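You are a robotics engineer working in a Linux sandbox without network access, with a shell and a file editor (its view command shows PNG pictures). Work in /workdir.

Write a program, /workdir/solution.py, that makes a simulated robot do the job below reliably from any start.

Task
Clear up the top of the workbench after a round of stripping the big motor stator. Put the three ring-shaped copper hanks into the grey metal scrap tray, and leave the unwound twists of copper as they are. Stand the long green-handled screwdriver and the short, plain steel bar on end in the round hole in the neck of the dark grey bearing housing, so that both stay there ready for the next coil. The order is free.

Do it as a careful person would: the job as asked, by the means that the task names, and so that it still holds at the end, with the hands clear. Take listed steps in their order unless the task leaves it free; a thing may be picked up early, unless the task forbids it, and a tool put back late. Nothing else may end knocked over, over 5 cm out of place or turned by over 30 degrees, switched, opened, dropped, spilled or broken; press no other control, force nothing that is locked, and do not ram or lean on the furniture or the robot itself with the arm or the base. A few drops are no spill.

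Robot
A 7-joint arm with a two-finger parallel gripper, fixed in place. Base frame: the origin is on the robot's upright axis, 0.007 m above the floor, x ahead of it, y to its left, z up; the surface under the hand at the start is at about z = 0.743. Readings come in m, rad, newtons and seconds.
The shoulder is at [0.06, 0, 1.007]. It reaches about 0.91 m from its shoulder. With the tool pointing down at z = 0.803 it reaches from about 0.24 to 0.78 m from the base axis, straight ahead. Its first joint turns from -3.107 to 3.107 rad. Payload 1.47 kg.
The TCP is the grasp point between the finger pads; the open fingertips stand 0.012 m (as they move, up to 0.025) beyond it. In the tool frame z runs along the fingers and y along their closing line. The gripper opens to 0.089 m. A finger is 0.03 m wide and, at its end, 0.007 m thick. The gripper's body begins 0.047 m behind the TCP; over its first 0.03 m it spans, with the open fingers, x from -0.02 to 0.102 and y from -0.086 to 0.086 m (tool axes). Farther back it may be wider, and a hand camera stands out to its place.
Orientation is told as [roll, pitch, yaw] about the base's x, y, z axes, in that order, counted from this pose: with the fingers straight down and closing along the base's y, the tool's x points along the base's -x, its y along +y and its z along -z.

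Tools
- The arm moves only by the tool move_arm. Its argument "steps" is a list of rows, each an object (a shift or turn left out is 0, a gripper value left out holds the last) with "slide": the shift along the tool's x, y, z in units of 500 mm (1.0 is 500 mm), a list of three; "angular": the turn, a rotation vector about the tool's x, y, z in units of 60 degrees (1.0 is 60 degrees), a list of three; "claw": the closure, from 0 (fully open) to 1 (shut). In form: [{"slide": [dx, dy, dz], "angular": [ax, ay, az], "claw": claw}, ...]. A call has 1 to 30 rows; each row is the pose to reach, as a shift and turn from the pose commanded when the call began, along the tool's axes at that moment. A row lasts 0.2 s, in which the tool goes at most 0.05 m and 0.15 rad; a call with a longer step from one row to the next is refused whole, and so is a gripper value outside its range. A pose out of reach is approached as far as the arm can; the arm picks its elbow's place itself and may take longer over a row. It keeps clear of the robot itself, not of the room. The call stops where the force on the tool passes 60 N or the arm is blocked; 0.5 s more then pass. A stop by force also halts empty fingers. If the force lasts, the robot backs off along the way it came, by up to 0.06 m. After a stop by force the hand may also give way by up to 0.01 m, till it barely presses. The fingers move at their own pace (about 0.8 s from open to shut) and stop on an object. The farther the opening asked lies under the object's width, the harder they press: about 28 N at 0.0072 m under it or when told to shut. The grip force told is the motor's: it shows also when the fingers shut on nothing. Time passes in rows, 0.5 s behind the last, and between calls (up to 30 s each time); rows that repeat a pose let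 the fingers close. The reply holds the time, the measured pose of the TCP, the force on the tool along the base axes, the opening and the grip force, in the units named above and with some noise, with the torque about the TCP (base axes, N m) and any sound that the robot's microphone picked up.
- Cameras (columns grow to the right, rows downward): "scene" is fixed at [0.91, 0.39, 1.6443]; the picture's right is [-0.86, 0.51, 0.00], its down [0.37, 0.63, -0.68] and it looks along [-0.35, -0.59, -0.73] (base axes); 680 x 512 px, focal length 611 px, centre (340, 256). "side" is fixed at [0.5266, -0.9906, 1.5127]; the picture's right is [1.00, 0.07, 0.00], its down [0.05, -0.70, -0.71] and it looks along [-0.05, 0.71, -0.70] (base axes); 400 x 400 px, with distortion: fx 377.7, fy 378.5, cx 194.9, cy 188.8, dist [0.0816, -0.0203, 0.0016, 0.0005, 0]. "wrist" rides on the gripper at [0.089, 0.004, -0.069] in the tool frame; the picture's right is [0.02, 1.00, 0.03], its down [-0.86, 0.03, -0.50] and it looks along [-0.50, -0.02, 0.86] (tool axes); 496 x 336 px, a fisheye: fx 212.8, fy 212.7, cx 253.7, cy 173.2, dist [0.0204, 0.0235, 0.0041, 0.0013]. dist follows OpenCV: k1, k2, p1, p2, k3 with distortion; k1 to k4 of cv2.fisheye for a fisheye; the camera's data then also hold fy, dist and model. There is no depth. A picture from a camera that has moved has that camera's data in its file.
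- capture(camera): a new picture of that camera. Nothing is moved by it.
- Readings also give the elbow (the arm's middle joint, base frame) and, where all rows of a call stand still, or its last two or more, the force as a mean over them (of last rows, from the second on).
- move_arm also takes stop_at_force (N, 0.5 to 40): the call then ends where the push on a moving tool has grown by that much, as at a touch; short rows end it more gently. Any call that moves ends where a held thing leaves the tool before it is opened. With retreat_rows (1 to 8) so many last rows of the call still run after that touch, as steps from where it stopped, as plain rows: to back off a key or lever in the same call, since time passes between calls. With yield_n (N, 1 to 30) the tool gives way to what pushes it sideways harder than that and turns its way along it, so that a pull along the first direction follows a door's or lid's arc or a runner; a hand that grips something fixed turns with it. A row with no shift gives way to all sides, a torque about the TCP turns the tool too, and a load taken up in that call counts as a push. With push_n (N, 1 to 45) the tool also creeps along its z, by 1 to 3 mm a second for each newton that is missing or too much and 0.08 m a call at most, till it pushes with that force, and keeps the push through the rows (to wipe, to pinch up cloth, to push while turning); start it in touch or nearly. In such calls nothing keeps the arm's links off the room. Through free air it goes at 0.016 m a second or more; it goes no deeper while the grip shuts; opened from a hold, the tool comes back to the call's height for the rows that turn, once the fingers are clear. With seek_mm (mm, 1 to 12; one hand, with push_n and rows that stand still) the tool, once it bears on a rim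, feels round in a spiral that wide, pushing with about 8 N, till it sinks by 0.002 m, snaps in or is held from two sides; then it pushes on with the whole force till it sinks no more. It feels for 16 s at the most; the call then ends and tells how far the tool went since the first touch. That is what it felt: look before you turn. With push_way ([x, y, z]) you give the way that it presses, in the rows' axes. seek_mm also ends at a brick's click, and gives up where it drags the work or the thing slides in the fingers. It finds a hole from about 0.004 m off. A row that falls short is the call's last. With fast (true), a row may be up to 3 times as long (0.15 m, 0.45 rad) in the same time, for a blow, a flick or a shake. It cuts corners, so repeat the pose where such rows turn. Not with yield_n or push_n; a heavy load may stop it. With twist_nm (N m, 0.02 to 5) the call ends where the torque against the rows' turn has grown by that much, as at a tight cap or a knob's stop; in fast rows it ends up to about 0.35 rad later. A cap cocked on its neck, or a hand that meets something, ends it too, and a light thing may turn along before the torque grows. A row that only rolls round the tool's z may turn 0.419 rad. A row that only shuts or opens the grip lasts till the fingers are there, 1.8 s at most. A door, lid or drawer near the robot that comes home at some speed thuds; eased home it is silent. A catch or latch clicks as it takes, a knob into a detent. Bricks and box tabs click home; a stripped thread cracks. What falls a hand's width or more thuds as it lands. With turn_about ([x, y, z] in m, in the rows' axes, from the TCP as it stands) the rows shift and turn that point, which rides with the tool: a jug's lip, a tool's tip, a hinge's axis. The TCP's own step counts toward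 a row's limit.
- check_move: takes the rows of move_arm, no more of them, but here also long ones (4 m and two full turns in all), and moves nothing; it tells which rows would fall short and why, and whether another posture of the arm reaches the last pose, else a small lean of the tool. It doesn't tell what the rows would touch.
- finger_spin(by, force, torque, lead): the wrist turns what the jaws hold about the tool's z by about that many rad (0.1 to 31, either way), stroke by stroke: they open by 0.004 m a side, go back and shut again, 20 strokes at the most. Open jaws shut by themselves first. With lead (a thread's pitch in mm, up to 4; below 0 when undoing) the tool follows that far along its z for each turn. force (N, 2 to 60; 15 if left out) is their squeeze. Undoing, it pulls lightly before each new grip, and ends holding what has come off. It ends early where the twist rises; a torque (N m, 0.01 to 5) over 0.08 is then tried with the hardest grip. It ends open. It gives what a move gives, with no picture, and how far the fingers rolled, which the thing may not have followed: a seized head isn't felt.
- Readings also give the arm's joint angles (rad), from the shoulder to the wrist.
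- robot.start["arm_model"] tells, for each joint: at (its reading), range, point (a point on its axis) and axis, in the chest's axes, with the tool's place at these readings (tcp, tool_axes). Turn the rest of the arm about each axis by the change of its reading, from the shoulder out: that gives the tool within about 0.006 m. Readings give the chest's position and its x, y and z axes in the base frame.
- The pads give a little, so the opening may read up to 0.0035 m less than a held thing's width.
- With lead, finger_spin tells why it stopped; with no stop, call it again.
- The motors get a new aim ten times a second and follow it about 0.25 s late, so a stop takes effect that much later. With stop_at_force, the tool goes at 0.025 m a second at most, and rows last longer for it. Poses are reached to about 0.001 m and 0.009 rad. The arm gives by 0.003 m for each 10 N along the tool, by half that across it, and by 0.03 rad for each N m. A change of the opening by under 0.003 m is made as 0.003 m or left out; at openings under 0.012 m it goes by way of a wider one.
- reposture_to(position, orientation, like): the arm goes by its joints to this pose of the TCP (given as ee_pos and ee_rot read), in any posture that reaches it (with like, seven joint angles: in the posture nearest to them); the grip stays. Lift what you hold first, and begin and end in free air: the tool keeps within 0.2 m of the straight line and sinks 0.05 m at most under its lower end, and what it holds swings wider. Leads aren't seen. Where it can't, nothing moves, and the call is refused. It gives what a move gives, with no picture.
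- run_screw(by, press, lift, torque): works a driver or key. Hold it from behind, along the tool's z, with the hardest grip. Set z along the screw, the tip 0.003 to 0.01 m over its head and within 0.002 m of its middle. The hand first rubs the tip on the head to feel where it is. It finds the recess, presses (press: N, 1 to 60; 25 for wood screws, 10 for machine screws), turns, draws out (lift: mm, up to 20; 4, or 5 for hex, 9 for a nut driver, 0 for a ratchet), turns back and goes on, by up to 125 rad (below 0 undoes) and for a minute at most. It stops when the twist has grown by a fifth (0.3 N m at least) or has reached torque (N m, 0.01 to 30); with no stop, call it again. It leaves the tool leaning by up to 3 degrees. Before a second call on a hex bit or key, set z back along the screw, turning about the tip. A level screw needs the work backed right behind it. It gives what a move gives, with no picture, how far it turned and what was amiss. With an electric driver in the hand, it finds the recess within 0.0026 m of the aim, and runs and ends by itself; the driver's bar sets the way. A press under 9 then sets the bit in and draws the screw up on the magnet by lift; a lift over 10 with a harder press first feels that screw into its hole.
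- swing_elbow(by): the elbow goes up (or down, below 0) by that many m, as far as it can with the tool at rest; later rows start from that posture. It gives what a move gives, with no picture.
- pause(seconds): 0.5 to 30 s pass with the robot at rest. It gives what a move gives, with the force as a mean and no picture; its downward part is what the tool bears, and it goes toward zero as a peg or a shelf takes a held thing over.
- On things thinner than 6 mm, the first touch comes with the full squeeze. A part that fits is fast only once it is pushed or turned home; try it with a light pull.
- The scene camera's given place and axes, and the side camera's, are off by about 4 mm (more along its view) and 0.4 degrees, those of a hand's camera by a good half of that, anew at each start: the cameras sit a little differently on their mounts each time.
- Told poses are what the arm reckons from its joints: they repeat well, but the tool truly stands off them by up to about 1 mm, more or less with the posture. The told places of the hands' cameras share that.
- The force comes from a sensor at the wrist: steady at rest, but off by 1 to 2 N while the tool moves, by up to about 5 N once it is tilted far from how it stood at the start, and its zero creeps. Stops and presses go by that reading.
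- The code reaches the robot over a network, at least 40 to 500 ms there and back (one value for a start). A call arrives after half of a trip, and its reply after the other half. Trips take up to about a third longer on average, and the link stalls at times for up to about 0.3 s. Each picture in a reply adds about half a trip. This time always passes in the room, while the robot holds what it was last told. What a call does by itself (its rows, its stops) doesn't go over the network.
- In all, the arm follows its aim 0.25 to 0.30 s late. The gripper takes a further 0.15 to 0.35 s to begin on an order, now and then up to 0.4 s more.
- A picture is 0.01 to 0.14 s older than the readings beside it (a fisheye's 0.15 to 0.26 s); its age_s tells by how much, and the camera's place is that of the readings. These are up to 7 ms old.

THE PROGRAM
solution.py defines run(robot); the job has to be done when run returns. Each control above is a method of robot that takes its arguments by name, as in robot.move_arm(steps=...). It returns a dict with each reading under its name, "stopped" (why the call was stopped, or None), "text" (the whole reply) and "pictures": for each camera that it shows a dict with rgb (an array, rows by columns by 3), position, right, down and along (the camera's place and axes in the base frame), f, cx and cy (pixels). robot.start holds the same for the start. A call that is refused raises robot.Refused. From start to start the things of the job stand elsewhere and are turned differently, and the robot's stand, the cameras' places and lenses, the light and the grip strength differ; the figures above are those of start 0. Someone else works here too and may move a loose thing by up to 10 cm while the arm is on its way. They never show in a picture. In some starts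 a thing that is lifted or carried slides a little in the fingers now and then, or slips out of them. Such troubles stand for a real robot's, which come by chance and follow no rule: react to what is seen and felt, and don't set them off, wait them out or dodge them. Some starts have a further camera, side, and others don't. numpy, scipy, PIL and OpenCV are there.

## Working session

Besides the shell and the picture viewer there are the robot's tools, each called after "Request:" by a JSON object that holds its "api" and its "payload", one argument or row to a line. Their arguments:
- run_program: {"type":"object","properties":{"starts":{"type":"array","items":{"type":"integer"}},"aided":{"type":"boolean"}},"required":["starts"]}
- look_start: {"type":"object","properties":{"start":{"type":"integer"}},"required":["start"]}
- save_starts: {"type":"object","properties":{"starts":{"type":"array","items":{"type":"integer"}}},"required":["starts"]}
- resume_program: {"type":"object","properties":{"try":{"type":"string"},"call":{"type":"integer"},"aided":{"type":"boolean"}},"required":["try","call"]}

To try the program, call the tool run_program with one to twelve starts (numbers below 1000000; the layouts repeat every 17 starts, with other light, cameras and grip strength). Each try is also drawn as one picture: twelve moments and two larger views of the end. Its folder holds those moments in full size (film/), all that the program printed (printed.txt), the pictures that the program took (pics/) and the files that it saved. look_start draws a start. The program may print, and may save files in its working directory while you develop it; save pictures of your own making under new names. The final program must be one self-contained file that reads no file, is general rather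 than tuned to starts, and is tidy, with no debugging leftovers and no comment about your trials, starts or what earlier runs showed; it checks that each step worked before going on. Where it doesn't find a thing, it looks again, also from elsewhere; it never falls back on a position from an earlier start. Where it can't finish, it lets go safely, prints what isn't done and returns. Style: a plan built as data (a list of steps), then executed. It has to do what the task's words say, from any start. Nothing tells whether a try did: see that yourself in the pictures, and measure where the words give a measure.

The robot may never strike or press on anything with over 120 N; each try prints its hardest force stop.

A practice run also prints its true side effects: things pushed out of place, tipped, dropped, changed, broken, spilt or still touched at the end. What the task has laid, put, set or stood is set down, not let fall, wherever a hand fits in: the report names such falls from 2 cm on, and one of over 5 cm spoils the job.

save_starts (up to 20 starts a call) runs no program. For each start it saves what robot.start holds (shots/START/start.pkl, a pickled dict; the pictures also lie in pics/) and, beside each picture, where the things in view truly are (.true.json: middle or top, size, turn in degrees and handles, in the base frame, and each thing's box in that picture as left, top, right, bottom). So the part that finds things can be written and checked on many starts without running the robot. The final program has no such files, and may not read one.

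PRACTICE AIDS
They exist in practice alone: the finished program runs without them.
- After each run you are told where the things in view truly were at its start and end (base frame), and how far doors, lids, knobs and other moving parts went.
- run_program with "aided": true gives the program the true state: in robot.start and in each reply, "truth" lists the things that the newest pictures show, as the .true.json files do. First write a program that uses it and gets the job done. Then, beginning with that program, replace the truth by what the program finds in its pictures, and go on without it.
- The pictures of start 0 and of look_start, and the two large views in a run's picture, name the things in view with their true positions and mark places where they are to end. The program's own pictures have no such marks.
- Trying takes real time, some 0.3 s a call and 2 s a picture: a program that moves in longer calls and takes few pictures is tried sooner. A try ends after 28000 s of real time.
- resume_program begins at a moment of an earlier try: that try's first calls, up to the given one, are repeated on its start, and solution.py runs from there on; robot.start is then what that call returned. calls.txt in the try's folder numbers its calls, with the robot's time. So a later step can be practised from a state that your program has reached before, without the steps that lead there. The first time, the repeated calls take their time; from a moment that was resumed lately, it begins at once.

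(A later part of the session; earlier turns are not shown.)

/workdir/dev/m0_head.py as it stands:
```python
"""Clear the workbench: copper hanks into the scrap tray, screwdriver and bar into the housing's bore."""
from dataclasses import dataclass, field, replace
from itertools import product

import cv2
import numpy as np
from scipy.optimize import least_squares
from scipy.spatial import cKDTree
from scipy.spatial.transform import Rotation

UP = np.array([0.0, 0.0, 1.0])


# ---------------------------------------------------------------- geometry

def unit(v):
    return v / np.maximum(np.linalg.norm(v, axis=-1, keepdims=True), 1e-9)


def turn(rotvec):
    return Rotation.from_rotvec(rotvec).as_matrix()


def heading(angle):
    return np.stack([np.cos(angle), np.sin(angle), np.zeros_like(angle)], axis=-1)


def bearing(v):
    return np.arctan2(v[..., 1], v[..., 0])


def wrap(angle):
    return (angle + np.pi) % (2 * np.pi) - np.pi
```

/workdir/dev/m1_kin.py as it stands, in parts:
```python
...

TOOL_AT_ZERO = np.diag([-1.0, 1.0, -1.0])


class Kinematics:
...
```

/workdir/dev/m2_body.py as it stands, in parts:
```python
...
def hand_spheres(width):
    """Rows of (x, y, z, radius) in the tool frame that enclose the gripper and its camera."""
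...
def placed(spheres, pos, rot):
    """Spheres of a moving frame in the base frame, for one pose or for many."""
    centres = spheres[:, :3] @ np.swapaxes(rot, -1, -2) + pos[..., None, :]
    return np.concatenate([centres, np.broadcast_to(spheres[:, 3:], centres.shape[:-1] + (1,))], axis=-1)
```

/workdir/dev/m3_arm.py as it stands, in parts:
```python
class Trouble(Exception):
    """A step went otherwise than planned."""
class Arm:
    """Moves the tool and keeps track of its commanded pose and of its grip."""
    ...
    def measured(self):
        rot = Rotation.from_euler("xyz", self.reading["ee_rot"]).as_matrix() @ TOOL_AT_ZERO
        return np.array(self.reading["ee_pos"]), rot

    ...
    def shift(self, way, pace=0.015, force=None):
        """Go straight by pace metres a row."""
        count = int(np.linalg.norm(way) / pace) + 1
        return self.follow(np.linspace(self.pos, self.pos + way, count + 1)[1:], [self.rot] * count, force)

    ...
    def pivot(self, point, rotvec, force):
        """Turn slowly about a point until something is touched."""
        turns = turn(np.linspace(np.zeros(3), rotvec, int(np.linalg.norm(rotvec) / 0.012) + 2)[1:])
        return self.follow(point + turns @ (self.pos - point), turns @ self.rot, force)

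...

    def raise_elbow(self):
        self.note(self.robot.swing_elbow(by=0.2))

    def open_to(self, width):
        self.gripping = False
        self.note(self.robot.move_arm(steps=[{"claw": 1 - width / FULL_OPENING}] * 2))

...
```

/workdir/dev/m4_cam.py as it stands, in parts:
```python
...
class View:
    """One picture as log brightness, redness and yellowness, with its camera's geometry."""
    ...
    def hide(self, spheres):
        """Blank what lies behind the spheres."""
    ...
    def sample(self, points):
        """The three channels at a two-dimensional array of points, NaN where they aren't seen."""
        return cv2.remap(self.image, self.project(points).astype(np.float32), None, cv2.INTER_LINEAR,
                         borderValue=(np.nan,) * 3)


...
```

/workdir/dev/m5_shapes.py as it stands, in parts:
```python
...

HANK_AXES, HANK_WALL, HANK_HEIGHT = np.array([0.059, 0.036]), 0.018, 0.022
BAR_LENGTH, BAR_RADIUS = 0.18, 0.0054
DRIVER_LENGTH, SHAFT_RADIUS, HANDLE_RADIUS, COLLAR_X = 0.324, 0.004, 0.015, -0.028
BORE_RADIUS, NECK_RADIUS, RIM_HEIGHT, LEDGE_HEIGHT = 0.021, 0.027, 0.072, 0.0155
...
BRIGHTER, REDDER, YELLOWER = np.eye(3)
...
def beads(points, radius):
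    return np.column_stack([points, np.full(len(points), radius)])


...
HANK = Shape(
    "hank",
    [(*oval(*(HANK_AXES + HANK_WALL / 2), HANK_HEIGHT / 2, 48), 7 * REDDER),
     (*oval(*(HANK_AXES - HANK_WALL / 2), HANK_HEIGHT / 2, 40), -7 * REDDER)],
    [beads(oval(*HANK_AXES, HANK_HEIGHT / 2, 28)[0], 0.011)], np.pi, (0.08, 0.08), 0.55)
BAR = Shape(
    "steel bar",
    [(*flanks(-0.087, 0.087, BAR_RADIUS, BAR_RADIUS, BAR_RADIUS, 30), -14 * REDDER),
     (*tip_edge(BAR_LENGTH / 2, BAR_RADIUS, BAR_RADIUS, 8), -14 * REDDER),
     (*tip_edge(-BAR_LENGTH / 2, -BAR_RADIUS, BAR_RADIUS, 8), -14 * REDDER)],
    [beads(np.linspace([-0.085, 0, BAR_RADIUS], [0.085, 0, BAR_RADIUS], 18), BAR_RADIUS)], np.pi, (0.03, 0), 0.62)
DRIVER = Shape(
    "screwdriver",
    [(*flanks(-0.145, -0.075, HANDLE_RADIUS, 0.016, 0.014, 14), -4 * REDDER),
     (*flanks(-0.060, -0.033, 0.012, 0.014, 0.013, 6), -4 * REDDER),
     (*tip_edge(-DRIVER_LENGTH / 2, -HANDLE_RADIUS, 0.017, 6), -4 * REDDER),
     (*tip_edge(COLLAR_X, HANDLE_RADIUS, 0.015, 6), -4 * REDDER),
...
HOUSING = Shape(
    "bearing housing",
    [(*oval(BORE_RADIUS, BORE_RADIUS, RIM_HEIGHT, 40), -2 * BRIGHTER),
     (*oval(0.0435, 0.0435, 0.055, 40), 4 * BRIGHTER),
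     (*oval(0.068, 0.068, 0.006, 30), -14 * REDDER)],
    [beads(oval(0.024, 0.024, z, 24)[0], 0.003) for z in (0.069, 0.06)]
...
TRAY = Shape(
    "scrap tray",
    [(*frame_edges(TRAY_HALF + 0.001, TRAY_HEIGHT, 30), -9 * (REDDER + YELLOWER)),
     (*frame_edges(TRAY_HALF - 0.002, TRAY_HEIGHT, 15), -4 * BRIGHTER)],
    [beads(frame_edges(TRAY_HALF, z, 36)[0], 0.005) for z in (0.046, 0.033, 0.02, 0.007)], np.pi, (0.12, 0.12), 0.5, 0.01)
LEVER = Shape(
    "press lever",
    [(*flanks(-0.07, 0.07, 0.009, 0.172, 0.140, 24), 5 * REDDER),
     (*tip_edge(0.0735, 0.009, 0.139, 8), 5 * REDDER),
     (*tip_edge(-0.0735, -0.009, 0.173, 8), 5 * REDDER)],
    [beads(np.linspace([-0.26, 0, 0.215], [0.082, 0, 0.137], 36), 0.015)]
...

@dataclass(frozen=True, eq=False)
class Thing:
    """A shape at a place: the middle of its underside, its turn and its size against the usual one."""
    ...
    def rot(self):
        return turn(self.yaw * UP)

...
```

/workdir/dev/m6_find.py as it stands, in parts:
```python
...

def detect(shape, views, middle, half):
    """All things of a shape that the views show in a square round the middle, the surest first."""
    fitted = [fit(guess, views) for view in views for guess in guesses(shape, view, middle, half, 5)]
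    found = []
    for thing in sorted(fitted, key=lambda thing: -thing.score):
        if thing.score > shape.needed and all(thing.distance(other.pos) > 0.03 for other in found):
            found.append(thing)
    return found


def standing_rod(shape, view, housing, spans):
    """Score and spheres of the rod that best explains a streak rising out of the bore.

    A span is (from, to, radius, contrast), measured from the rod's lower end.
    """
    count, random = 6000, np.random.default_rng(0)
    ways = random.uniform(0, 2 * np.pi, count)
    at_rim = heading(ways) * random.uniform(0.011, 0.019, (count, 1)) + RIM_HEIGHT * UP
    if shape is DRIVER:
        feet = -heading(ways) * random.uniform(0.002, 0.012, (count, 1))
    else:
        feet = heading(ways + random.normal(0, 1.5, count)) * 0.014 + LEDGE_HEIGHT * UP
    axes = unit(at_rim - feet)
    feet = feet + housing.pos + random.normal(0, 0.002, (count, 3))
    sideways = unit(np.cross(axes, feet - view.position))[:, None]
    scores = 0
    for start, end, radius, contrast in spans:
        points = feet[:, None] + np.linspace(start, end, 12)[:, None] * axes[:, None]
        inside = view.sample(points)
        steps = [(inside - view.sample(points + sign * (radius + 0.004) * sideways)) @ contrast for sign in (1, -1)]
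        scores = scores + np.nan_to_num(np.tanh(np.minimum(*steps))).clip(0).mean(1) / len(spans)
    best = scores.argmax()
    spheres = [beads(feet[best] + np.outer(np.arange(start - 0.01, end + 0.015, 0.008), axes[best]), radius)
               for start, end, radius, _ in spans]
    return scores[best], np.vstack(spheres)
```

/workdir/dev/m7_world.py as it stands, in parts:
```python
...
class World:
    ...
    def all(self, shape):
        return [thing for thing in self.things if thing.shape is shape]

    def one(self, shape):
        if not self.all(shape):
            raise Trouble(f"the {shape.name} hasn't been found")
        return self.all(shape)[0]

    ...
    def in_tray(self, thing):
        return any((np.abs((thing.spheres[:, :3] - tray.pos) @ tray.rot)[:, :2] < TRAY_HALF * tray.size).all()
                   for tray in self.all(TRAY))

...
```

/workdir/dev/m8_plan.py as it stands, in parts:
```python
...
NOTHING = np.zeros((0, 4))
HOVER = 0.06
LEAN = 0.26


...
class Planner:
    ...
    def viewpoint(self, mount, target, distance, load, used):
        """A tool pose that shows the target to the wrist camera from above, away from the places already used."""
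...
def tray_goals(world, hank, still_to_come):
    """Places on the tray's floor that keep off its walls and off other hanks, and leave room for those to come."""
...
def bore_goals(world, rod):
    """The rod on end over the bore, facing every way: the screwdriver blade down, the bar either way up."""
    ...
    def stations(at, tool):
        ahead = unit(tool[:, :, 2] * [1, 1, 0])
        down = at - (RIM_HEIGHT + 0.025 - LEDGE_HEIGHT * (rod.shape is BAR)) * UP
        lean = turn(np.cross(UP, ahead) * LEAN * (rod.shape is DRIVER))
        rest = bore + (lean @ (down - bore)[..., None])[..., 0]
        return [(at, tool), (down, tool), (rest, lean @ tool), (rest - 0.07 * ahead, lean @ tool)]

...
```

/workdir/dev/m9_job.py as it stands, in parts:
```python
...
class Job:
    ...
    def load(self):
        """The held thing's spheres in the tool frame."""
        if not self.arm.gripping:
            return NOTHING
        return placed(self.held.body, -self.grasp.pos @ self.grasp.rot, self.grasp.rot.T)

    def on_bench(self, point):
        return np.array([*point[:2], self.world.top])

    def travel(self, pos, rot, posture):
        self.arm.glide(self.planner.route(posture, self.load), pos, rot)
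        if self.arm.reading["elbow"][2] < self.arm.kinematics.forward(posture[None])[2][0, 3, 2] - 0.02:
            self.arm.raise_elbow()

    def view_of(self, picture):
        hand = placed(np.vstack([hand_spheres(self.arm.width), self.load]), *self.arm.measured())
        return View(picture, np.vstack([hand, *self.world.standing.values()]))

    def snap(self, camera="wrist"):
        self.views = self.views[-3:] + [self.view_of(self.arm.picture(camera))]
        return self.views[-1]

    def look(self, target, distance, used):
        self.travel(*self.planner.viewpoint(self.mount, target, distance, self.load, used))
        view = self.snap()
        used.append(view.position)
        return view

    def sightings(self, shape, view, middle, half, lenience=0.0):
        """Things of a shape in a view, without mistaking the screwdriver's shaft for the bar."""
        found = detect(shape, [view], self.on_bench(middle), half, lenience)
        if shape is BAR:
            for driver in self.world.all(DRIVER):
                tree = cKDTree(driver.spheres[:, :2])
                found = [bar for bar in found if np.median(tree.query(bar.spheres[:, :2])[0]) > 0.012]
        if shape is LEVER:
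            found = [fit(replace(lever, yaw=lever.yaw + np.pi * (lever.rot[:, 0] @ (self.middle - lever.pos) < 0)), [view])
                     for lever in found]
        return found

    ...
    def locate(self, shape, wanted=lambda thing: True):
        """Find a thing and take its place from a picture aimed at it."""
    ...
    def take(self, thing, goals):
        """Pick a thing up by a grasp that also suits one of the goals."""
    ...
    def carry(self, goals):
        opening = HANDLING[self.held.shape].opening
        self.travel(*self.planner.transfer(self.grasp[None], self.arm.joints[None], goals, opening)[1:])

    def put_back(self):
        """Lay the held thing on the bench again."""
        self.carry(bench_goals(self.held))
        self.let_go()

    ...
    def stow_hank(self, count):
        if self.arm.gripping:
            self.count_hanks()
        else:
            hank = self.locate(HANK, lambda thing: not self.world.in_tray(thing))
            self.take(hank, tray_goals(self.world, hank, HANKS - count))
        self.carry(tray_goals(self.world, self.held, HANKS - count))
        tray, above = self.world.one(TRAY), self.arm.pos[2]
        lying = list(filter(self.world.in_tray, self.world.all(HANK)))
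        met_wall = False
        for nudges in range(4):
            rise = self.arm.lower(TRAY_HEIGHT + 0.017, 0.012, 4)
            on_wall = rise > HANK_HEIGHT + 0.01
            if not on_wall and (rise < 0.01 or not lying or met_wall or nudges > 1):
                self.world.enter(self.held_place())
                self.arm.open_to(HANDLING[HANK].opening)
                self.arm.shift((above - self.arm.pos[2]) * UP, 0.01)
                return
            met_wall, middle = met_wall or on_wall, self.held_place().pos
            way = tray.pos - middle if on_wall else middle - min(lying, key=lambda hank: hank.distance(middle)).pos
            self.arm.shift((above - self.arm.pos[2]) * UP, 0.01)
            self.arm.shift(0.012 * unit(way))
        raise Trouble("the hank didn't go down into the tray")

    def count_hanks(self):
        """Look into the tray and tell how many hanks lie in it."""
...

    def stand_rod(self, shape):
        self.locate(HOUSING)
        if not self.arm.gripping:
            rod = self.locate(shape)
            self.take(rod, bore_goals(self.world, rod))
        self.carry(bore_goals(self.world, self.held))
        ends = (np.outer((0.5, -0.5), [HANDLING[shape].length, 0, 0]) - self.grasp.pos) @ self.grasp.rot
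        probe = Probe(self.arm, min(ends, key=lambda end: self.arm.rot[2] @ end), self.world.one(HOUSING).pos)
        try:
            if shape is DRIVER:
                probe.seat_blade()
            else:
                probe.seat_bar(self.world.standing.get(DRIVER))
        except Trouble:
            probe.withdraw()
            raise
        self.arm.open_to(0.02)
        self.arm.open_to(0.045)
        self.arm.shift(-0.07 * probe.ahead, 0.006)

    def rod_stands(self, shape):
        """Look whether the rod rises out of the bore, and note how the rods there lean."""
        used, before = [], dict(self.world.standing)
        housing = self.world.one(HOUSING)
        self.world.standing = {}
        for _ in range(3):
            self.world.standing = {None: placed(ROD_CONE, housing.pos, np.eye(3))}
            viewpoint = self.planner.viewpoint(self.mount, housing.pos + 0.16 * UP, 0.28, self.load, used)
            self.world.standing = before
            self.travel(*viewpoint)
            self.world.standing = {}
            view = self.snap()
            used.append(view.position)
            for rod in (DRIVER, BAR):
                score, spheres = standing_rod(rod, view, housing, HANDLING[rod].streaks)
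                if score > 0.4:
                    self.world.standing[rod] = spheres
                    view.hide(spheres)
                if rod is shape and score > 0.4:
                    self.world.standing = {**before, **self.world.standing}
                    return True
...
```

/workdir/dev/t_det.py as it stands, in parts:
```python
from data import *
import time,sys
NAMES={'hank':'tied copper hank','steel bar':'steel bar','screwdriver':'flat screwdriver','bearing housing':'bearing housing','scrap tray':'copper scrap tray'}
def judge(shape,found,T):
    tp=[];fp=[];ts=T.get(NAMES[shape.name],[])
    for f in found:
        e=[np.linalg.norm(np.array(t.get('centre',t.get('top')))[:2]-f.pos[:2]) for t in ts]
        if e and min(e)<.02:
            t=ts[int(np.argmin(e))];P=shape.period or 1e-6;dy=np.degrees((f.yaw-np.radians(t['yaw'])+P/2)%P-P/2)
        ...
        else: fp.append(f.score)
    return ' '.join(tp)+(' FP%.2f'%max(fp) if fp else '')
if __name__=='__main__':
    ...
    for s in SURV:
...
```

```bash
cd /workdir; cat dev/e7.py; for r in 013 014; do echo == $r; cut -c1-220 runs/${r}_start5/printed.txt | head -45; done; ls runs/018_start5 runs/018_start5/film
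```

```text
def run(robot):
    a=Arm(robot); z0=.758
    ang=np.radians(-11+103.6); u=np.array([np.cos(ang),np.sin(ang),0]); v=np.array([u[1],-u[0],0])
    def show(n,cam='scene'):
        o=a.cap(cam)
        for t in find(o['truth'],n): print('   ',n,t['centre'],t['yaw'],t['tilt'],t['foot_top_z'],'in tool',a.R.T@(np.array(t['centre'])-a.p), [t['top'] for t in find(o['truth'],'bearing housing bore')])
    def wait(s=1):
        o=a.take(robot.pause(seconds=s)); print('   pause',o['mean force'],o['torque'],o['width'],o['gripper_force']); return o
    H=np.array([.551,.054,z0]); tip=np.array([-.167,0,.0145]); R=a.R
    def to(t,R,**k): a.go(H+t-R@tip,R,**k); print('tip',a.p+a.R@tip-H,a.o['ft_force'],bool(a.o['stopped']))

    now=lambda: a.p+a.R@tip-H
    def frame(d,alpha):
        x=d*np.cos(alpha)+UP*np.sin(alpha); z=d*np.sin(alpha)-UP*np.cos(alpha); return np.c_[x,np.cross(z,x),z]
    ax=np.array([np.cos(np.radians(94))*np.cos(np.radians(-172)),np.cos(np.radians(94))*np.sin(np.radians(-172)),np.sin(np.radians(94))])*[-1,-1,1]
    c=np.array([.554,.052,1.006]); tip=a.R.T@(c-ax*.162-a.p); R=rot(np.cross(ax,UP))@a.R; print(tip)
    to(UP*.085,R); show('flat screwdriver'); a.cap('wrist'); to(UP*.04,R,step=.002,stop_at_force=2)
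    if a.o['stopped']: return
    ws=[]
    for e in (u,-u,v,-v):
        to(UP*.04+e*.014,R,step=.001,stop_at_force=1.1); ws.append(now()); a.go(H+UP*.04-R@tip,R)
    m=u*((ws[0]+ws[1])@u/2)+v*((ws[2]+ws[3])@v/2)
    R=rot(np.cross(UP,v)*.08)@R
    to(m+UP*.04,R); to(m+UP*.005,R,step=.002,stop_at_force=2); show('flat screwdriver')
    a.grip(.8); show('flat screwdriver'); a.go(a.p-a.R[:,2]*.08,a.R,step=.01); wait(3); show('flat screwdriver')
    t=find(a.log[-1]['truth'],'flat screwdriver')[0]; e=unit((np.array(t['centre'])-H)*[1,1,0]); print('lean dir',e)
    a.go(a.p+u*.2+UP*.08,a.R)
    c=np.array([.681,.279,.764]); y=np.radians(-11); d=np.array([np.cos(y),np.sin(y),0]); al=.15
    R=frame(d,al); corner=np.array([-.015,0,.025]); g=c-d*.03; g[2]=z0+.0015; g=g-R@corner
    a.go(g+UP*.15,R,claw=.76); a.go(g+UP*.02,R); a.go(g,R); a.grip(1)
    tip=R.T@(c+d*.09-g)
    a.go(g+UP*.1,R)
    R=frame(v,np.pi/2-al)@rot([0,0,np.pi]); R=rot([0,0,-.9])@R
    to(UP*.1+u*.12-v*.05,R); to(UP*.085-e*.05,R); to(UP*.085-e*.0145,R); show('steel bar')
    for z in (.065,.05,.035,.02,.012):
        to(UP*z-e*.0145,R,step=.002,stop_at_force=6)
    show('steel bar'); show('flat screwdriver')
    a.grip(.83); wait(2); a.go(a.p-unit(R[:,2]*[1,1,0])*.1,R,step=.005); wait(10); show('steel bar'); show('flat screwdriver')
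== 013
tip [-0.0049  0.0988  0.0901] [2.3, 0.7, -1.8] False
tip [ 0.0009 -0.001   0.0897] [2.5, 1.0, -1.8] False
    flat screwdriver [0.554, 0.052, 1.006] -172.0 94 [0.843, 1.169] in tool [0.0173 0.0004 0.0111] []
tip [0.0017 0.0001 0.0755] [2.6, 1.0, 0.1] True
tip [0.0018 0.0001 0.0755] [2.5, 1.1, 0.3] True
tip [0.0213 0.002  0.0751] [2.7, 1.5, 0.5] True
tip [0.0242 0.0014 0.0752] [3.1, 1.2, 0.2] True
tip [0.0241 0.0017 0.0749] [2.7, 1.5, 0.2] True
tip [0.0277 0.0016 0.0545] [2.2, 1.0, 0.3] True
tip [0.0281 0.0008 0.0544] [2.9, 0.6, -0.1] True
    flat screwdriver [0.592, 0.054, 0.992] -1.0 82 [0.829, 1.154] in tool [ 0.0403 -0.      0.0135] []
    flat screwdriver [0.593, 0.054, 0.992] -3.0 82 [0.829, 1.154] in tool [0.0406 0.0001 0.0141] []
   pause [2.51, 0.91, -1.86] [-0.05, 0.14, -0.13] 0.0252 27.8
    flat screwdriver [0.516, 0.05, 1.016] -3.0 82 [0.853, 1.178] in tool [0.04   0.0006 0.0135] []
lean dir [-0.9935 -0.1135  0.    ]
tip [-0.0561  0.1175  0.1004] [2.8, 0.5, -0.5] False
tip [0.0492 0.0048 0.0846] [2.3, 0.8, -1.0] False
tip [0.0146 0.0027 0.0852] [2.6, 1.1, -1.1] False
    steel bar [0.681, 0.286, 0.764] -11.0 72 [0.757, 0.77] in tool [ 0.2086  0.2376 -0.0425] []
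tip [0.0149 0.0011 0.0646] [2.5, 1.0, -0.6] False
tip [0.0144 0.0015 0.0503] [2.6, 1.1, -0.6] False
tip [0.0139 0.0013 0.0343] [2.7, 0.8, -0.7] False
tip [0.0145 0.001  0.0209] [2.6, 1.2, -0.6] False
tip [0.0146 0.0023 0.0118] [2.5, 0.7, -0.9] False
    steel bar [0.681, 0.286, 0.764] -11.0 72 [0.757, 0.77] in tool [ 0.1362  0.2379 -0.055 ] []
    flat screwdriver [0.373, 0.081, 0.02] -115.0 135 [-0.007, 0.048] in tool [ 0.8764 -0.1339  0.0096] []
   pause [2.62, 0.67, -0.87] [-0.13, -0.01, -0.35] 0.0149 0.1
   pause [2.54, 0.78, -1.06] [-0.11, -0.01, -0.32] 0.0149 0.0
    steel bar [0.681, 0.286, 0.764] -11.0 72 [0.757, 0.77] in tool [0.1191 0.2384 0.0438] []
    flat screwdriver [0.373, 0.081, 0.02] -115.0 135 [-0.007, 0.048] in tool [ 0.8626 -0.1271  0.1072] []
== 014
[-0.1337  0.0012  0.0691]
tip [ 0.001  -0.0002  0.0857] [2.8, 0.7, -2.0] False
    flat screwdriver [0.554, 0.055, 1.009] -2.0 85 [0.847, 1.172] in tool [ 0.0215 -0.0001  0.0124] []
tip [0.0009 0.0004 0.0673] [2.8, 0.9, -0.3] True
runs/018_start5:
calls.txt
film
film.png
pics
printed.txt
solution.py

runs/018_start5/film:
00_64s.png
01_76s.png
02_97s.png
03_106s.png
04_109s.png
05_111s.png
06_115s.png
07_117s.png
08_118s.png
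09_120s.png
10_141s.png
11_141s.png
```

```bash
cd /workdir/dev; python - <<'E'
import re
def sub(f,a,b):
    s=open(f).read(); assert a in s,(f,a); open(f,'w').write(s.replace(a,b,1))
sub('m0_head.py','from itertools import product\n','from itertools import product\nfrom typing import Callable\n')
sub('m0_head.py','from scipy.optimize import least_squares\n','from scipy.interpolate import interp1d\nfrom scipy.ndimage import grey_closing\n')
sub('m0_head.py','import Rotation\n','import Rotation, Slerp\n')
sub('m0_head.py','def wrap(angle):','def angle_between(rot_a, rot_b):\n    return Rotation.from_matrix(rot_a.T @ rot_b).magnitude()\n\n\ndef wrap(angle):')
sub('m1_kin.py','TOOL_AT_ZERO = np.diag([-1.0, 1.0, -1.0])\n','TOOL_AT_ZERO = np.diag([-1.0, 1.0, -1.0])\nFULL_OPENING = 0.0889\n')
sub('m6_find.py','def detect(shape, views, middle, half):','def detect(shape, views, middle, half, lenience=0.0):')
sub('m6_find.py','thing.score > shape.needed and','thing.score > shape.needed - lenience and')
E
cat > ed.py <<'E'
def sub(f,a,b):
    f='/workdir/dev/'+f; s=open(f).read(); assert s.count(a)==1,(f,a,s.count(a)); open(f,'w').write(s.replace(a,b))
def between(f,a,b,new):
    f='/workdir/dev/'+f; s=open(f).read(); assert s.count(a)==1,(f,a,s.count(a)); i=s.index(a); j=s.index(b,i+len(a)) if b else len(s); open(f,'w').write(s[:i]+new+s[j:])
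E
time python t_det.py; cat c1.py
```

```text
hank
   0 0.96/3mm/-1 0.84/2mm/2 0.76/3mm/-1 FP0.44  ||  0.84/4mm/-3 0.81/5mm/-3 0.79/5mm/4 FP0.34
   1 0.97/1mm/-1 0.90/4mm/-1 0.48/5mm/-12 FP0.45  ||  0.91/2mm/-0 0.89/1mm/0 0.80/3mm/-0 FP0.42
   2 0.95/3mm/-2 0.84/2mm/1 0.69/3mm/-4 FP0.42  ||  0.78/1mm/-3 0.77/3mm/-1 0.74/2mm/2 FP0.33
   4 0.91/2mm/-2 0.90/1mm/1 0.62/4mm/4 FP0.44  ||  0.90/2mm/-0 0.83/1mm/-3 0.79/1mm/1 FP0.41
   6 0.97/2mm/0 0.85/1mm/-1 0.63/5mm/-6 FP0.45  ||  0.88/2mm/0 0.85/1mm/-3 0.78/1mm/-2 FP0.40
   7 0.94/4mm/0 0.85/2mm/2 0.85/5mm/2 FP0.33  ||  0.90/3mm/-2 0.86/4mm/-1 0.77/2mm/4 FP0.44
   8 0.92/5mm/3 0.84/3mm/0 0.62/4mm/-5 FP0.45  ||  0.80/4mm/-2 0.79/4mm/1 0.75/4mm/4 FP0.43
   9 0.97/1mm/-1 0.92/3mm/3 0.81/5mm/-2 FP0.48  ||  0.89/1mm/-1 0.84/3mm/2 0.82/1mm/-0 FP0.44
   10 0.95/4mm/-1 0.81/7mm/5 0.66/5mm/-3 FP0.43  ||  0.81/4mm/1 0.77/5mm/1 0.68/6mm/4 FP0.33
   11 0.95/3mm/-1 0.83/6mm/0 0.50/4mm/-1 FP0.47  ||  0.79/1mm/-2 0.78/3mm/-4 0.73/2mm/3 FP0.41
   12 0.93/4mm/-0 0.84/4mm/3 0.60/1mm/-10 FP0.44  ||  0.86/4mm/-2 0.81/3mm/0 0.81/4mm/-0 FP0.41
   13 0.95/4mm/-1 0.87/5mm/-3 0.77/5mm/1 FP0.49  ||  0.86/4mm/-1 0.81/4mm/2 0.81/4mm/-3 FP0.44
  t 0.22166563073794046
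steel bar
   0 0.97/2mm/-0 FP0.88  ||  0.89/4mm/-0 FP0.79
   1 0.96/1mm/-1 FP0.84  ||  0.93/1mm/-1 FP0.80
   2 0.94/3mm/-0 FP0.84  ||  0.74/2mm/-0 FP0.74
   4 0.97/1mm/-1 FP0.88  ||  0.91/1mm/-0 FP0.82
   6 0.94/1mm/-0 FP0.86  ||  0.92/1mm/-0 FP0.79
   7 0.96/3mm/-0 FP0.86  ||  0.89/3mm/-0 FP0.78
   8 0.97/6mm/0 FP0.88  ||  0.84/5mm/-0 FP0.81
   9 0.96/3mm/0 FP0.88  ||  0.93/2mm/0 FP0.81
   10 0.95/6mm/-0 FP0.88  ||  0.82/7mm/0 FP0.69
   11 0.93/5mm/0 FP0.86  ||  0.62/3mm/0 FP0.75
   12 0.90/3mm/-0 FP0.84  ||  0.88/3mm/-0 FP0.79
   13 0.92/3mm/0 FP0.85  ||  0.84/3mm/-0 FP0.75
  t 0.1906296213467916
screwdriver
   0 0.93/7mm/-0 FP0.65  ||  0.84/6mm/0 FP0.54
   1 0.92/4mm/-0 FP0.67  ||  0.82/3mm/-0 FP0.56
   2 0.90/6mm/0 FP0.64  ||  0.78/2mm/0 FP0.50
   4 0.94/4mm/-0 FP0.70  ||  0.86/2mm/-0 FP0.61
   6 0.92/2mm/0 FP0.58  ||  0.83/1mm/0 FP0.48
   7 0.70/3mm/-1 FP0.65  ||  0.86/3mm/-1 FP0.56
   8 0.92/5mm/-0 FP0.60  ||  0.85/6mm/-0 FP0.48
   9 0.90/2mm/-0 FP0.60  ||  0.85/3mm/-0 FP0.49
   10 0.89/5mm/-0 FP0.60  ||  0.79/7mm/-0 FP0.49
   11 0.90/3mm/-0 FP0.68  ||  0.75/5mm/-0 FP0.57
   12 0.87/3mm/-0 FP0.57  ||  0.78/4mm/-0 FP0.52
   13 0.90/4mm/-1 FP0.64  ||  0.80/3mm/-1 FP0.53
  t 0.5704749425252279
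bearing housing
   0 0.83/3mm/-0  ||  0.61/2mm/-0
   1 0.80/2mm/-0  ||  0.65/4mm/-0
   2 0.70/2mm/0  ||  0.57/2mm/0
   4 0.83/1mm/-0  ||  0.71/1mm/-0
   6 0.79/0mm/-0  ||  0.64/0mm/-0
   7 0.80/2mm/0  ||  0.67/2mm/0 FP0.30
   8 0.83/1mm/-0  ||  0.62/2mm/-0
   9 0.83/2mm/0 FP0.31  ||  0.62/2mm/0
   10 0.74/4mm/-0  ||  0.55/4mm/-0
   11 0.79/2mm/-0  ||  0.48/9mm/-0
   12 0.77/2mm/0 FP0.30  ||  0.59/4mm/0
   13 0.78/4mm/-0  ||  0.64/4mm/-0
  t 0.062335590521494545
scrap tray
   0 0.68/3mm/0/15,14 FP0.39  ||  0.59/2mm/0/13,12 FP0.33
   1 0.54/11mm/-1/2,14 FP0.37  ||  0.49/7mm/-0/38,15 FP0.34
   2 0.57/1mm/0/8,11 FP0.36  ||  0.55/12mm/-0/34,9 FP0.35
   4 0.62/5mm/-0/23,22 FP0.38  ||  0.56/5mm/-0/44,21 FP0.43
   6 0.59/1mm/-0/12,13 FP0.36  ||  0.59/1mm/-0/12,13 FP0.39
   7 0.48/11mm/0/-14,15 FP0.39  ||  0.52/10mm/0/-15,14 FP0.44
   8 0.59/10mm/1/27,22 FP0.36  ||  0.51/5mm/1/38,23 FP0.41
   9 0.62/1mm/1/19,18 FP0.37  ||  0.51/3mm/0/28,17 FP0.40
   10 0.52/16mm/1/13,19 FP0.43  ||  0.57/15mm/0/11,19 FP0.40
   11 0.57/3mm/1/9,10 FP0.38  ||  0.59/10mm/1/32,11 FP0.38
   12 0.53/4mm/-0/20,16 FP0.35  ||  0.50/3mm/-0/25,16 FP0.48
   13 0.59/3mm/0/14,13 FP0.38  ||  0.59/11mm/-0/33,15 FP0.40
  t 0.382534921169281
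import pickle
def run(robot):
    k=Kinematics(robot.start); log=[dict(cam=c,pic=p,truth=robot.start['truth'],o={x:robot.start[x] for x in('ee_pos','ee_rot','width')}) for c,p in robot.start['pictures'].items()]
    state={'o':robot.start}
    def post(q):
        p,R,_,_=k.forward(q[None]); t=state['o']['time_s']
        try: o=robot.reposture_to(position=p[0].tolist(),orientation=Rotation.from_matrix(R[0]@TOOL_AT_ZERO).as_euler('xyz').tolist(),like=q.tolist())
        except robot.Refused as e: print('REFUSED',q.round(2),e); return
        print('dq %.2f dt %.1f'%(np.abs(q-state['o']['joint angles']).max(),o['time_s']-t),'qerr %.3f'%np.abs(q-o['joint angles']).max(),'perr %.4f'%np.linalg.norm(p[0]-o['ee_pos']),o['stopped'] or '',end=' | '); state['o']=o
    def cap(c):
        o=robot.capture(camera=c); log.append(dict(cam=c,pic=o['pictures'][c],truth=o['truth'],o={x:state['o'][x] for x in('ee_pos','ee_rot','width')}))
    az=bearing(np.array(robot.start['ee_pos'])-k.shoulder); s=np.sign(robot.start['joint angles'][6])
    state['o']=robot.move_arm(steps=[{'claw':1.}])
    for da,j7 in ((.5,1.9),(0,1.9),(0,-1.9),(-.5,-1.9)):
        post(np.array([az+s*da,-.25,0,1.9,0,1.5,s*j7])); cap('wrist')
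    T={t['name']:t for e in log for t in e['truth']}
    a=np.radians(T['steel bar']['yaw']+103.6);u=heading(a);v=heading(a-np.pi/2);o=np.array(T['flat screwdriver']['centre'])-u*.147-v*.103;o[2]=T['steel bar']['foot_top_z'][0]
    for uu,vv,h in ((.2,-.03,.25),(.4,-.03,.22),(.62,-.07,.22),(.38,0,.13),(.2,.03,.15),(.18,-.06,.13)):
        p=o+u*uu+v*vv+UP*h; r=np.linalg.norm((p-k.shoulder)[:2]); tilt=np.clip((r-.3)*1.5,0,.55)
        R=turn(UP*bearing(p-k.shoulder))@turn([0,-tilt,0])@np.diag([1.,-1,-1])
        q,ok=k.solve(p[None],R[None])
        if ok[0]: post(q[0]); cap('wrist')
        else: print('noik',uu,vv,h)
    pickle.dump(log,open('log.pkl','wb'))
real	1m9.035s
user	1m8.825s
sys	0m0.376s
```

```bash
cd /workdir/dev; python - <<'E'
from ed import *
sub('m5_shapes.py','HANK_AXES, HANK_WALL, HANK_HEIGHT =','HANKS = 3\nHANK_AXES, HANK_WALL, HANK_HEIGHT =')
sub('m5_shapes.py','''@dataclass(frozen=True, eq=False)
class Thing:''','''VIEW_DISTANCE = {HANK: 0.24, BAR: 0.24, DRIVER: 0.27, HOUSING: 0.25, TRAY: 0.33, LEVER: 0.24}


@dataclass(frozen=True)
class Handling:
    """The opening to take a thing with and the widths of a good grip on it.

    A rod also has a length and streaks (from, to, radius, contrast), measured from the end that it stands on.
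    """
    opening: float
    widths: tuple
    length: float = 0.0
    streaks: tuple = ()


HANDLING = {
    HANK: Handling(0.042, (0.012, 0.036)),
    BAR: Handling(0.034, (0.007, 0.014), BAR_LENGTH, ((0.085, 0.172, BAR_RADIUS, -14 * REDDER),)),
    DRIVER: Handling(0.034, (0.005, 0.011), DRIVER_LENGTH,
                     ((0.09, 0.18, SHAFT_RADIUS, -14 * REDDER), (0.2, 0.31, HANDLE_RADIUS, -4 * REDDER))),
}


@dataclass(frozen=True, eq=False)
class Thing:''')
between('m6_find.py','def standing_rod(',None,'''def resting_poses(shape, bore, ways, random):
    """Feet and axes of rods as they may stand in the bore, one for each way that they pass its rim."""
    count = len(ways)
    at_rim = heading(ways) * random.uniform(0.013, 0.018, (count, 1)) + RIM_HEIGHT * UP
    if shape is DRIVER:
        feet = -heading(ways) * random.uniform(-0.004, 0.011, (count, 1))
    else:
        feet = heading(ways + random.normal(0, 1.5, count)) * 0.014 + LEDGE_HEIGHT * UP
    return bore + feet, unit(at_rim - feet)


def rod_spheres(shape, feet, axes):
    return np.vstack([beads(foot + np.outer(np.arange(start - 0.01, end + 0.015, 0.008), axis), radius)
                      for foot, axis in zip(feet, axes) for start, end, radius, _ in HANDLING[shape].streaks])


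def standing_rod(shape, view, bore):
    """Score and spheres of the rod that best explains a streak rising out of the bore."""
    count, random, scores = 6000, np.random.default_rng(0), []
    feet, axes = resting_poses(shape, bore + random.normal(0, 0.002, (count, 3)), random.uniform(0, 2 * np.pi, count), random)
    sideways = unit(np.cross(axes, feet - view.position))[:, None]
    for start, end, radius, contrast in HANDLING[shape].streaks:
        points = feet[:, None] + np.linspace(start, end, 12)[:, None] * axes[:, None]
        inside = view.sample(points)
        steps = [(inside - view.sample(points + sign * (radius + 0.004) * sideways)) @ contrast for sign in (1, -1)]
        scores.append(np.nan_to_num(np.tanh(np.minimum(*steps))).clip(0).mean(1))
    best = np.mean(scores, 0).argmax()
    return np.mean(scores, 0)[best], rod_spheres(shape, feet[[best]], axes[[best]])
''')
E
cat > m8b_probe.py <<'E'


# ---------------------------------------------------------------- feeling into the bore

WALL_TOUCH, FLOOR_TOUCH = 1.1, 1.8
ENTRY_HEIGHT = RIM_HEIGHT + 0.025


class Probe:
    """Feels for a seat in the bore with the lower end of a held rod."""

    def __init__(self, arm, tip, bore):
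        self.arm, self.tip_in_tool, self.bore = arm, tip, bore
        self.ahead = unit(arm.rot[:, 2] * [1, 1, 0])
        self.across = np.cross(UP, self.ahead)

    @property
    def tip(self):
        """Where the rod's end should be, from the foot of the bore's axis."""
        return self.arm.pos + self.arm.rot @ self.tip_in_tool - self.bore

    def rise_to(self, height):
        self.arm.shift((height - self.tip[2]) * UP, 0.006)

    def withdraw(self):
        self.rise_to(max(ENTRY_HEIGHT, self.tip[2] + 0.01))

    def sound(self, lowest=-0.03):
        """Sink until something is touched and tell at which height."""
        self.arm.shift((lowest - self.tip[2]) * UP, 0.002, FLOOR_TOUCH)
        return self.tip[2]

    def sidle(self, place):
        """Go level toward a place and tell whether a wall was met."""
        return self.arm.shift((place - self.tip) * [1, 1, 0], 0.001, WALL_TOUCH)

    def find_walls(self):
        """Get the tip into the bore; returns two places opposite each other where it meets the wall."""
        for offset in (0, 0.02, -0.02, 0.04, -0.04):
            entry = offset * self.ahead
            self.arm.shift((entry - self.tip) * [1, 1, 0], 0.003, FLOOR_TOUCH)
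            self.rise_to(self.sound() + 0.022)
            walls = []
            for side in (self.across, -self.across):
                if not self.sidle(entry + 0.025 * side):
                    break
                walls.append(self.tip)
                self.arm.shift(-0.002 * side)
            else:
                return walls
            self.withdraw()
        raise Trouble("the bore wasn't felt")

    def seat_blade(self):
        """Lower the blade through the hole in the bore's floor and lean the shaft against the rim."""
        first, last = self.find_walls()
        ledge = self.sound()
        for offset in (0, 0.007, -0.007, 0.014, -0.014):
            self.rise_to(ledge + 0.005)
            self.sidle((first + last) / 2 + offset * self.ahead)
            if self.sound(ledge - 0.025) < ledge - 0.009:
                self.arm.shift(0.001 * UP)
                self.arm.pivot(self.bore + self.tip, np.cross(UP, self.ahead) * LEAN, FLOOR_TOUCH)
                return
        raise Trouble("the blade didn't find the middle of the bore")

    def seat_bar(self, leaning):
        """Stand the bar on the bore's floor close to the wall, on the side away from what leans there."""
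        side = self.across * (-1 if leaning @ self.across > 0 else 1)
        for offset in (0, -0.007, 0.007, -0.018, 0.018):
            entry = offset * self.ahead + 0.007 * side
            self.arm.shift((entry - self.tip) * [1, 1, 0], 0.003, FLOOR_TOUCH)
            if self.sound(RIM_HEIGHT - 0.02) < RIM_HEIGHT - 0.015 and self.sidle(entry + 0.018 * side):
                self.arm.shift(-0.0015 * side)
                if self.sound() < LEDGE_HEIGHT + 0.012:
                    return
            self.withdraw()
        raise Trouble("the bar didn't reach the bore's floor")
E
python - <<'E'
from ed import *
between('m9_job.py','    def view_of(','    def snap','''    def view_of(self, picture):
        return View(picture, placed(np.vstack([hand_spheres(self.arm.width), self.load]), *self.arm.measured()))

''')
between('m9_job.py','    def sightings(','        if shape is LEVER','''    def sightings(self, shape, view, middle, half, lenience=0.0):
        """Things of a shape in a view, without mistaking the screwdriver's shaft for the bar."""
        if shape in (BAR, DRIVER):
            view.hide(np.vstack([NOTHING, *self.world.standing.values()]))
        found = detect(shape, [view], self.on_bench(middle), half, lenience)
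        if shape is BAR:
            for driver in self.world.all(DRIVER):
                tree = cKDTree(driver.spheres[:, :2])
                found = [bar for bar in found if np.median(tree.query(bar.spheres[:, :2])[0]) > 0.012]
''')
sub('m9_job.py','''        if self.arm.gripping:
            self.count_hanks()
        else:
            hank = self.locate(HANK, lambda thing: not self.world.in_tray(thing))
            self.take(hank, tray_goals(self.world, hank, HANKS - count))
''','''        if not self.arm.gripping:
            hank = self.locate(HANK, lambda thing: not self.world.in_tray(thing))
            self.take(hank, tray_goals(self.world, hank, HANKS - count))
        self.count_hanks()
''')
between('m9_job.py','    def stand_rod(',None,'''    def stand_rod(self, shape):
        if not self.arm.gripping:
            rod = self.locate(shape)
            self.take(rod, bore_goals(self.world, rod))
        bore = self.locate(HOUSING).pos
        self.carry(bore_goals(self.world, self.held))
        ends = (np.outer((0.5, -0.5), [HANDLING[shape].length, 0, 0]) - self.grasp.pos) @ self.grasp.rot
        probe = Probe(self.arm, min(ends, key=lambda end: self.arm.rot[2] @ end), bore)
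        try:
            if shape is DRIVER:
                probe.seat_blade()
            else:
                probe.seat_bar(self.world.standing.get(DRIVER, bore[None])[-1, :3] - bore)
        except Trouble:
            probe.withdraw()
            raise
        self.arm.open_to(0.02)
        self.arm.open_to(0.045)
        ways = bearing(probe.ahead) + np.linspace(-1, 1, 40) * (1 if shape is DRIVER else np.pi)
        self.world.standing[shape] = rod_spheres(shape, *resting_poses(shape, bore, ways, np.random.default_rng(0)))
        self.arm.shift(-RETREAT * probe.ahead, 0.006)

    def rod_stands(self, shape):
        """Look whether the rod rises out of the bore, and note how the rods there lean."""
        bore, used = self.world.one(HOUSING).pos, []
        for _ in range(3):
            view = self.look(bore + 0.15 * UP, 0.28, used)
            for rod in (DRIVER, BAR):
                score, spheres = standing_rod(rod, view, bore)
                if score > 0.4 and rod in self.world.standing:
                    self.world.standing[rod] = spheres
                    view.hide(spheres)
                    if rod is shape:
                        return True
        self.world.standing.pop(shape, None)
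        return False

    # ---- ending

    def free_hand(self):
        """Lay down whatever is still held."""
        if self.arm.gripping:
            self.put_back()

    def clear_hand(self):
        self.free_hand()
        self.travel(*self.planner.viewpoint(self.mount, self.middle, 0.38, NOTHING, []))
''')
sub('m8_plan.py','LEAN = 0.26\n','LEAN = 0.22\nRETREAT = 0.09\n')
sub('m8_plan.py','(rest - 0.07 * ahead, lean @ tool)','(rest - RETREAT * ahead, lean @ tool)')
E
cat > m9z_run.py <<'E'


# ---------------------------------------------------------------- the plan

ATTEMPTS = 4


@dataclass(frozen=True)
class Step:
    """What is to be brought about, how, and how to see that it has been. An act raises Trouble when it goes wrong."""
    aim: str
    act: Callable
    args: tuple = ()
    check: Callable = None


SURVEY = [
    Step("find the bench", Job.feel_bench),
    *[Step(f"find the {shape.name}", Job.locate, (shape,)) for shape in (LEVER, HOUSING, DRIVER, BAR, TRAY)],
]
WORK = [
    *[Step(f"put hank {n} of {HANKS} into the tray", Job.stow_hank, (n,), Job.hanks_stowed) for n in range(1, HANKS + 1)],
    *[Step(f"stand the {shape.name} in the housing", Job.stand_rod, (shape,), Job.rod_stands) for shape in (DRIVER, BAR)],
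]
PLAN = SURVEY + WORK + [Step("clear the hand", Job.clear_hand)]


def execute(job, step, errors):
    for _ in range(ATTEMPTS):
        try:
            step.act(job, *step.args)
            if step.check is None or step.check(job, *step.args):
                return True
            print(f"{step.aim}: the check failed")
        except errors as trouble:
            print(f"{step.aim}: {trouble}")
    try:
        job.free_hand()
    except errors as trouble:
        print(f"{step.aim}: {trouble}")
    return False


def run(robot):
    job, errors = Job(robot), (Trouble, robot.Refused)
    undone = [step.aim for step in PLAN if not execute(job, step, errors)]
    print("Not done: " + "; ".join(undone) if undone else "All done.")
E
cat > dbg.py <<'E'


# ---- development logging (not part of the final program)
import pickle, time, functools
np.set_printoptions(precision=3, suppress=True, linewidth=200)
LOG = open('log.txt', 'w'); PICS = []; G = {}
def log(*a): print('%6.1f %5.1f' % (G['job'].arm.reading['time_s'] if 'job' in G else 0, time.process_time()), *a, file=LOG, flush=True)
def brief(x):
    if isinstance(x, Thing): return '<%s %s %.0f %s %.2f>' % (x.shape.name, x.pos, np.degrees(x.yaw), x.size, x.score)
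    if isinstance(x, Shape): return x.name
    if isinstance(x, (list, tuple)): return '[' + ' '.join(map(brief, x[:4])) + ']'
    if isinstance(x, np.ndarray): return str(x) if x.size < 8 else '..'
    if isinstance(x, (float, np.floating)): return '%.4f' % x
    if isinstance(x, (int, bool, str, np.bool_, np.integer)) or x is None: return str(x)
    return '.'
def traced(cls, *names):
    for name in names:
        def make(f, name=name):
            @functools.wraps(f)
            def g(self, *a, **k):
                try: r = f(self, *a, **k)
                except Exception as e: log(name, brief(a), 'RAISED', repr(e)); raise
                log(name, brief(a), '->', brief(r), *(['tip', self.tip, self.arm.reading['ft_force']] if cls is Probe else [])); return r
            return g
        setattr(cls, name, make(getattr(cls, name)))
traced(Job, 'sightings', 'locate', 'take', 'count_hanks'); traced(Probe, 'sound', 'sidle'); traced(Arm, 'lower', 'pivot', 'raise_elbow')
_init = Job.__init__
def _i(self, robot): _init(self, robot); G['job'] = self
Job.__init__ = _i
_travel = Job.travel
def _t(self, pos, rot, posture):
    _travel(self, pos, rot, posture); log('travel', pos, 'z', rot[:, 2], 'q', posture, 'dq %.2f' % np.abs(posture - self.arm.joints).max())
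Job.travel = _t
_open = Arm.open_to
def _o(self, w): _open(self, w); log('open_to', w, self.width, self.reading['ft_force'], self.reading.get('sound') or '')
Arm.open_to = _o
_pic = Arm.picture
def _p(self, camera):
    p = _pic(self, camera); j = G['job']
    PICS.append(dict(cam=camera, pic=p, o={x: self.reading[x] for x in ('ee_pos', 'ee_rot', 'width')}, load=j.load, top=j.world.top, step=G.get('step'),
                     things=[(t.shape.name, t.pos, t.yaw, t.size) for t in j.world.things]))
    log('PICTURE', len(PICS) - 1, camera); return p
Arm.picture = _p
_sr = standing_rod
def standing_rod(shape, *a):
    r = _sr(shape, *a); d = unit(r[1][-1, :3] - r[1][0, :3]); log('standing', shape.name, '%.2f' % r[0], 'way %.0f lean %.0f' % (np.degrees(bearing(d)), np.degrees(np.arccos(d[2])))); return r
_ex = execute
def execute(job, step, *a):
    G['step'] = step.aim; log('==== STEP', step.aim); r = _ex(job, step, *a); log('==== END', r); return r
_run = run
def run(robot):
    try: _run(robot)
    finally: pickle.dump(PICS, open('log.pkl', 'wb')); print('t=%.0f pics=%d cpu=%.0f top=%.4f' % (G['job'].arm.reading['time_s'], len(PICS), time.process_time(), G['job'].world.top))
E
cat > build.sh <<'E'
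cd /workdir/dev
cat m0_head.py m1_kin.py m2_body.py m3_arm.py m4_cam.py m5_shapes.py m6_find.py m7_world.py m8_plan.py m8b_probe.py m9_job.py m9z_run.py "$@" > ../solution.py
python -m pyflakes ../solution.py 2>/dev/null; python -m py_compile ../solution.py
E
sh build.sh dbg.py; cd /tmp && python -c "
exec(open('/workdir/solution.py').read())"; head -30 /workdir/runs/016_start5/calls.txt | cut -c1-300
```

```text
1 6.6 s move_arm
2 10.0 s move_arm
3 13.8 s move_arm
4 15.4 s move_arm
5 16.5 s move_arm
6 18.1 s pause
7 18.1 s capture
8 21.5 s move_arm
9 22.6 s move_arm
10 24.4 s move_arm
11 25.9 s pause
12 27.3 s move_arm
13 28.6 s move_arm
14 32.2 s move_arm
15 34.1 s move_arm
16 37.1 s move_arm
17 38.6 s move_arm
18 39.4 s move_arm
19 39.5 s capture
20 40.5 s move_arm
21 42.0 s move_arm
22 43.8 s move_arm
23 49.2 s move_arm
24 51.0 s move_arm
25 51.0 s capture
26 51.1 s capture
27 51.1 s capture
28 51.9 s move_arm
29 55.5 s move_arm
30 57.6 s move_arm
```

```bash
cd /workdir/dev; python - <<'E'
from ed import *
sub('dbg.py',"    p = _pic(self, camera); j = G['job']\n","    p = _pic(self, camera); j = G['job']; truth = G.get('truth') or []\n")
sub('dbg.py',"load=j.load,","load=j.load, truth=truth,")
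sub('dbg.py',"""    try: _run(robot)
""","""    class Spy:
        def __getattr__(s, n): return getattr(robot, n)
        def capture(s, **k):
            o = robot.capture(**k); G['truth'] = o.get('truth'); return o
        def move_arm(s, **k):
            o = robot.move_arm(**k)
            if o.get('sound') or (o['stopped'] and 'as was asked' not in o['stopped']): log('!!', o.get('sound'), o['stopped'])
            return o
    try: _run(Spy())
""")
E
sh build.sh dbg.py
```

```text
(no output)
```

Request:
{"api": "run_program", "payload": {
  "starts": [5],
  "aided": true
}}

```text
start 5: the program ran to its end; ended at 418 s after 212 calls; force stops 0; side effects: none; picture: runs/020_start5/film.png
truly, at the start (base frame, m): tied copper hank middle [0.549, 0.37, 0.77], turned -15.0 degrees; copper scrap tray top [0.544, 0.64, 0.761], turned -90.0 degrees; tied copper hank middle [0.542, 0.217, 0.77], turned -84.0 degrees; tied copper hank middle [0.65, 0.185, 0.77], turned -91.0 degrees; flat screwdriver middle [0.683, 0.05, 0.77], turned 68.0 degrees; steel bar middle [0.681, 0.279, 0.764], turned -11.0 degrees; press lever middle [0.544, -0.189, 0.937], turned to -0.0 degrees (shut 0.0, open 100.0); bearing housing middle [0.551, 0.054, 0.794], turned -98.0 degrees; press ram middle [0.529, -0.287, 0.86], slid to -0.0 (shut 0.0, open 0.038); bolt and nut middle [0.585, -0.165, 0.766], turned -107.0 degrees; rubber sealing ring middle [0.663, -0.102, 0.76], turned -89.0 degrees; bolt and nut middle [0.633, -0.154, 0.766], turned -110.0 degrees; bolt and nut middle [0.668, -0.165, 0.785], turned -74.0 degrees
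truly, at the end (base frame, m): tied copper hank middle [0.49, 0.548, 0.773], turned -57.0 degrees; copper scrap tray top [0.544, 0.64, 0.761], turned -90.0 degrees; tied copper hank middle [0.49, 0.683, 0.773], turned 61.0 degrees; tied copper hank middle [0.552, 0.521, 0.787], turned 32.0 degrees; flat screwdriver middle [0.563, 0.008, 0.91], turned 103.0 degrees; bearing housing bore top [0.551, 0.054, 0.774], turned -98.0 degrees; steel bar middle [0.538, 0.06, 0.864], turned -14.0 degrees; pulled copper coil middle [0.72, 0.387, 0.767]; bearing housing middle [0.551, 0.054, 0.794], turned -98.0 degrees; burnt copper coil middle [0.905, 0.474, 0.981]; half drawn copper coil middle [0.831, 0.227, 0.794]; burnt copper coil middle [0.936, 0.432, 1.017]; burnt copper coil middle [0.893, 0.504, 0.919]; burnt copper coil middle [0.893, 0.495, 0.881]; motor stator middle [0.96, 0.395, 0.967], turned -59.0 degrees; burnt copper coil middle [0.979, 0.368, 1.004]
truly, parts that move: press lever turns from 0 (shut) to 100 (open) degrees: -0 at the start, -0 to -0 on the way, -0 at the end; press ram slides from 0 (shut) to 38 (open) mm: -0 at the start, -0 to -0 on the way, -0 at the end
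put hank 3 of 3 into the tray: the hank isn't where it was
stand the screwdriver in the housing: it has left the fingers
stand the screwdriver in the housing: it has left the fingers
All done.
t=418 pics=39 cpu=29 top=0.7578
```

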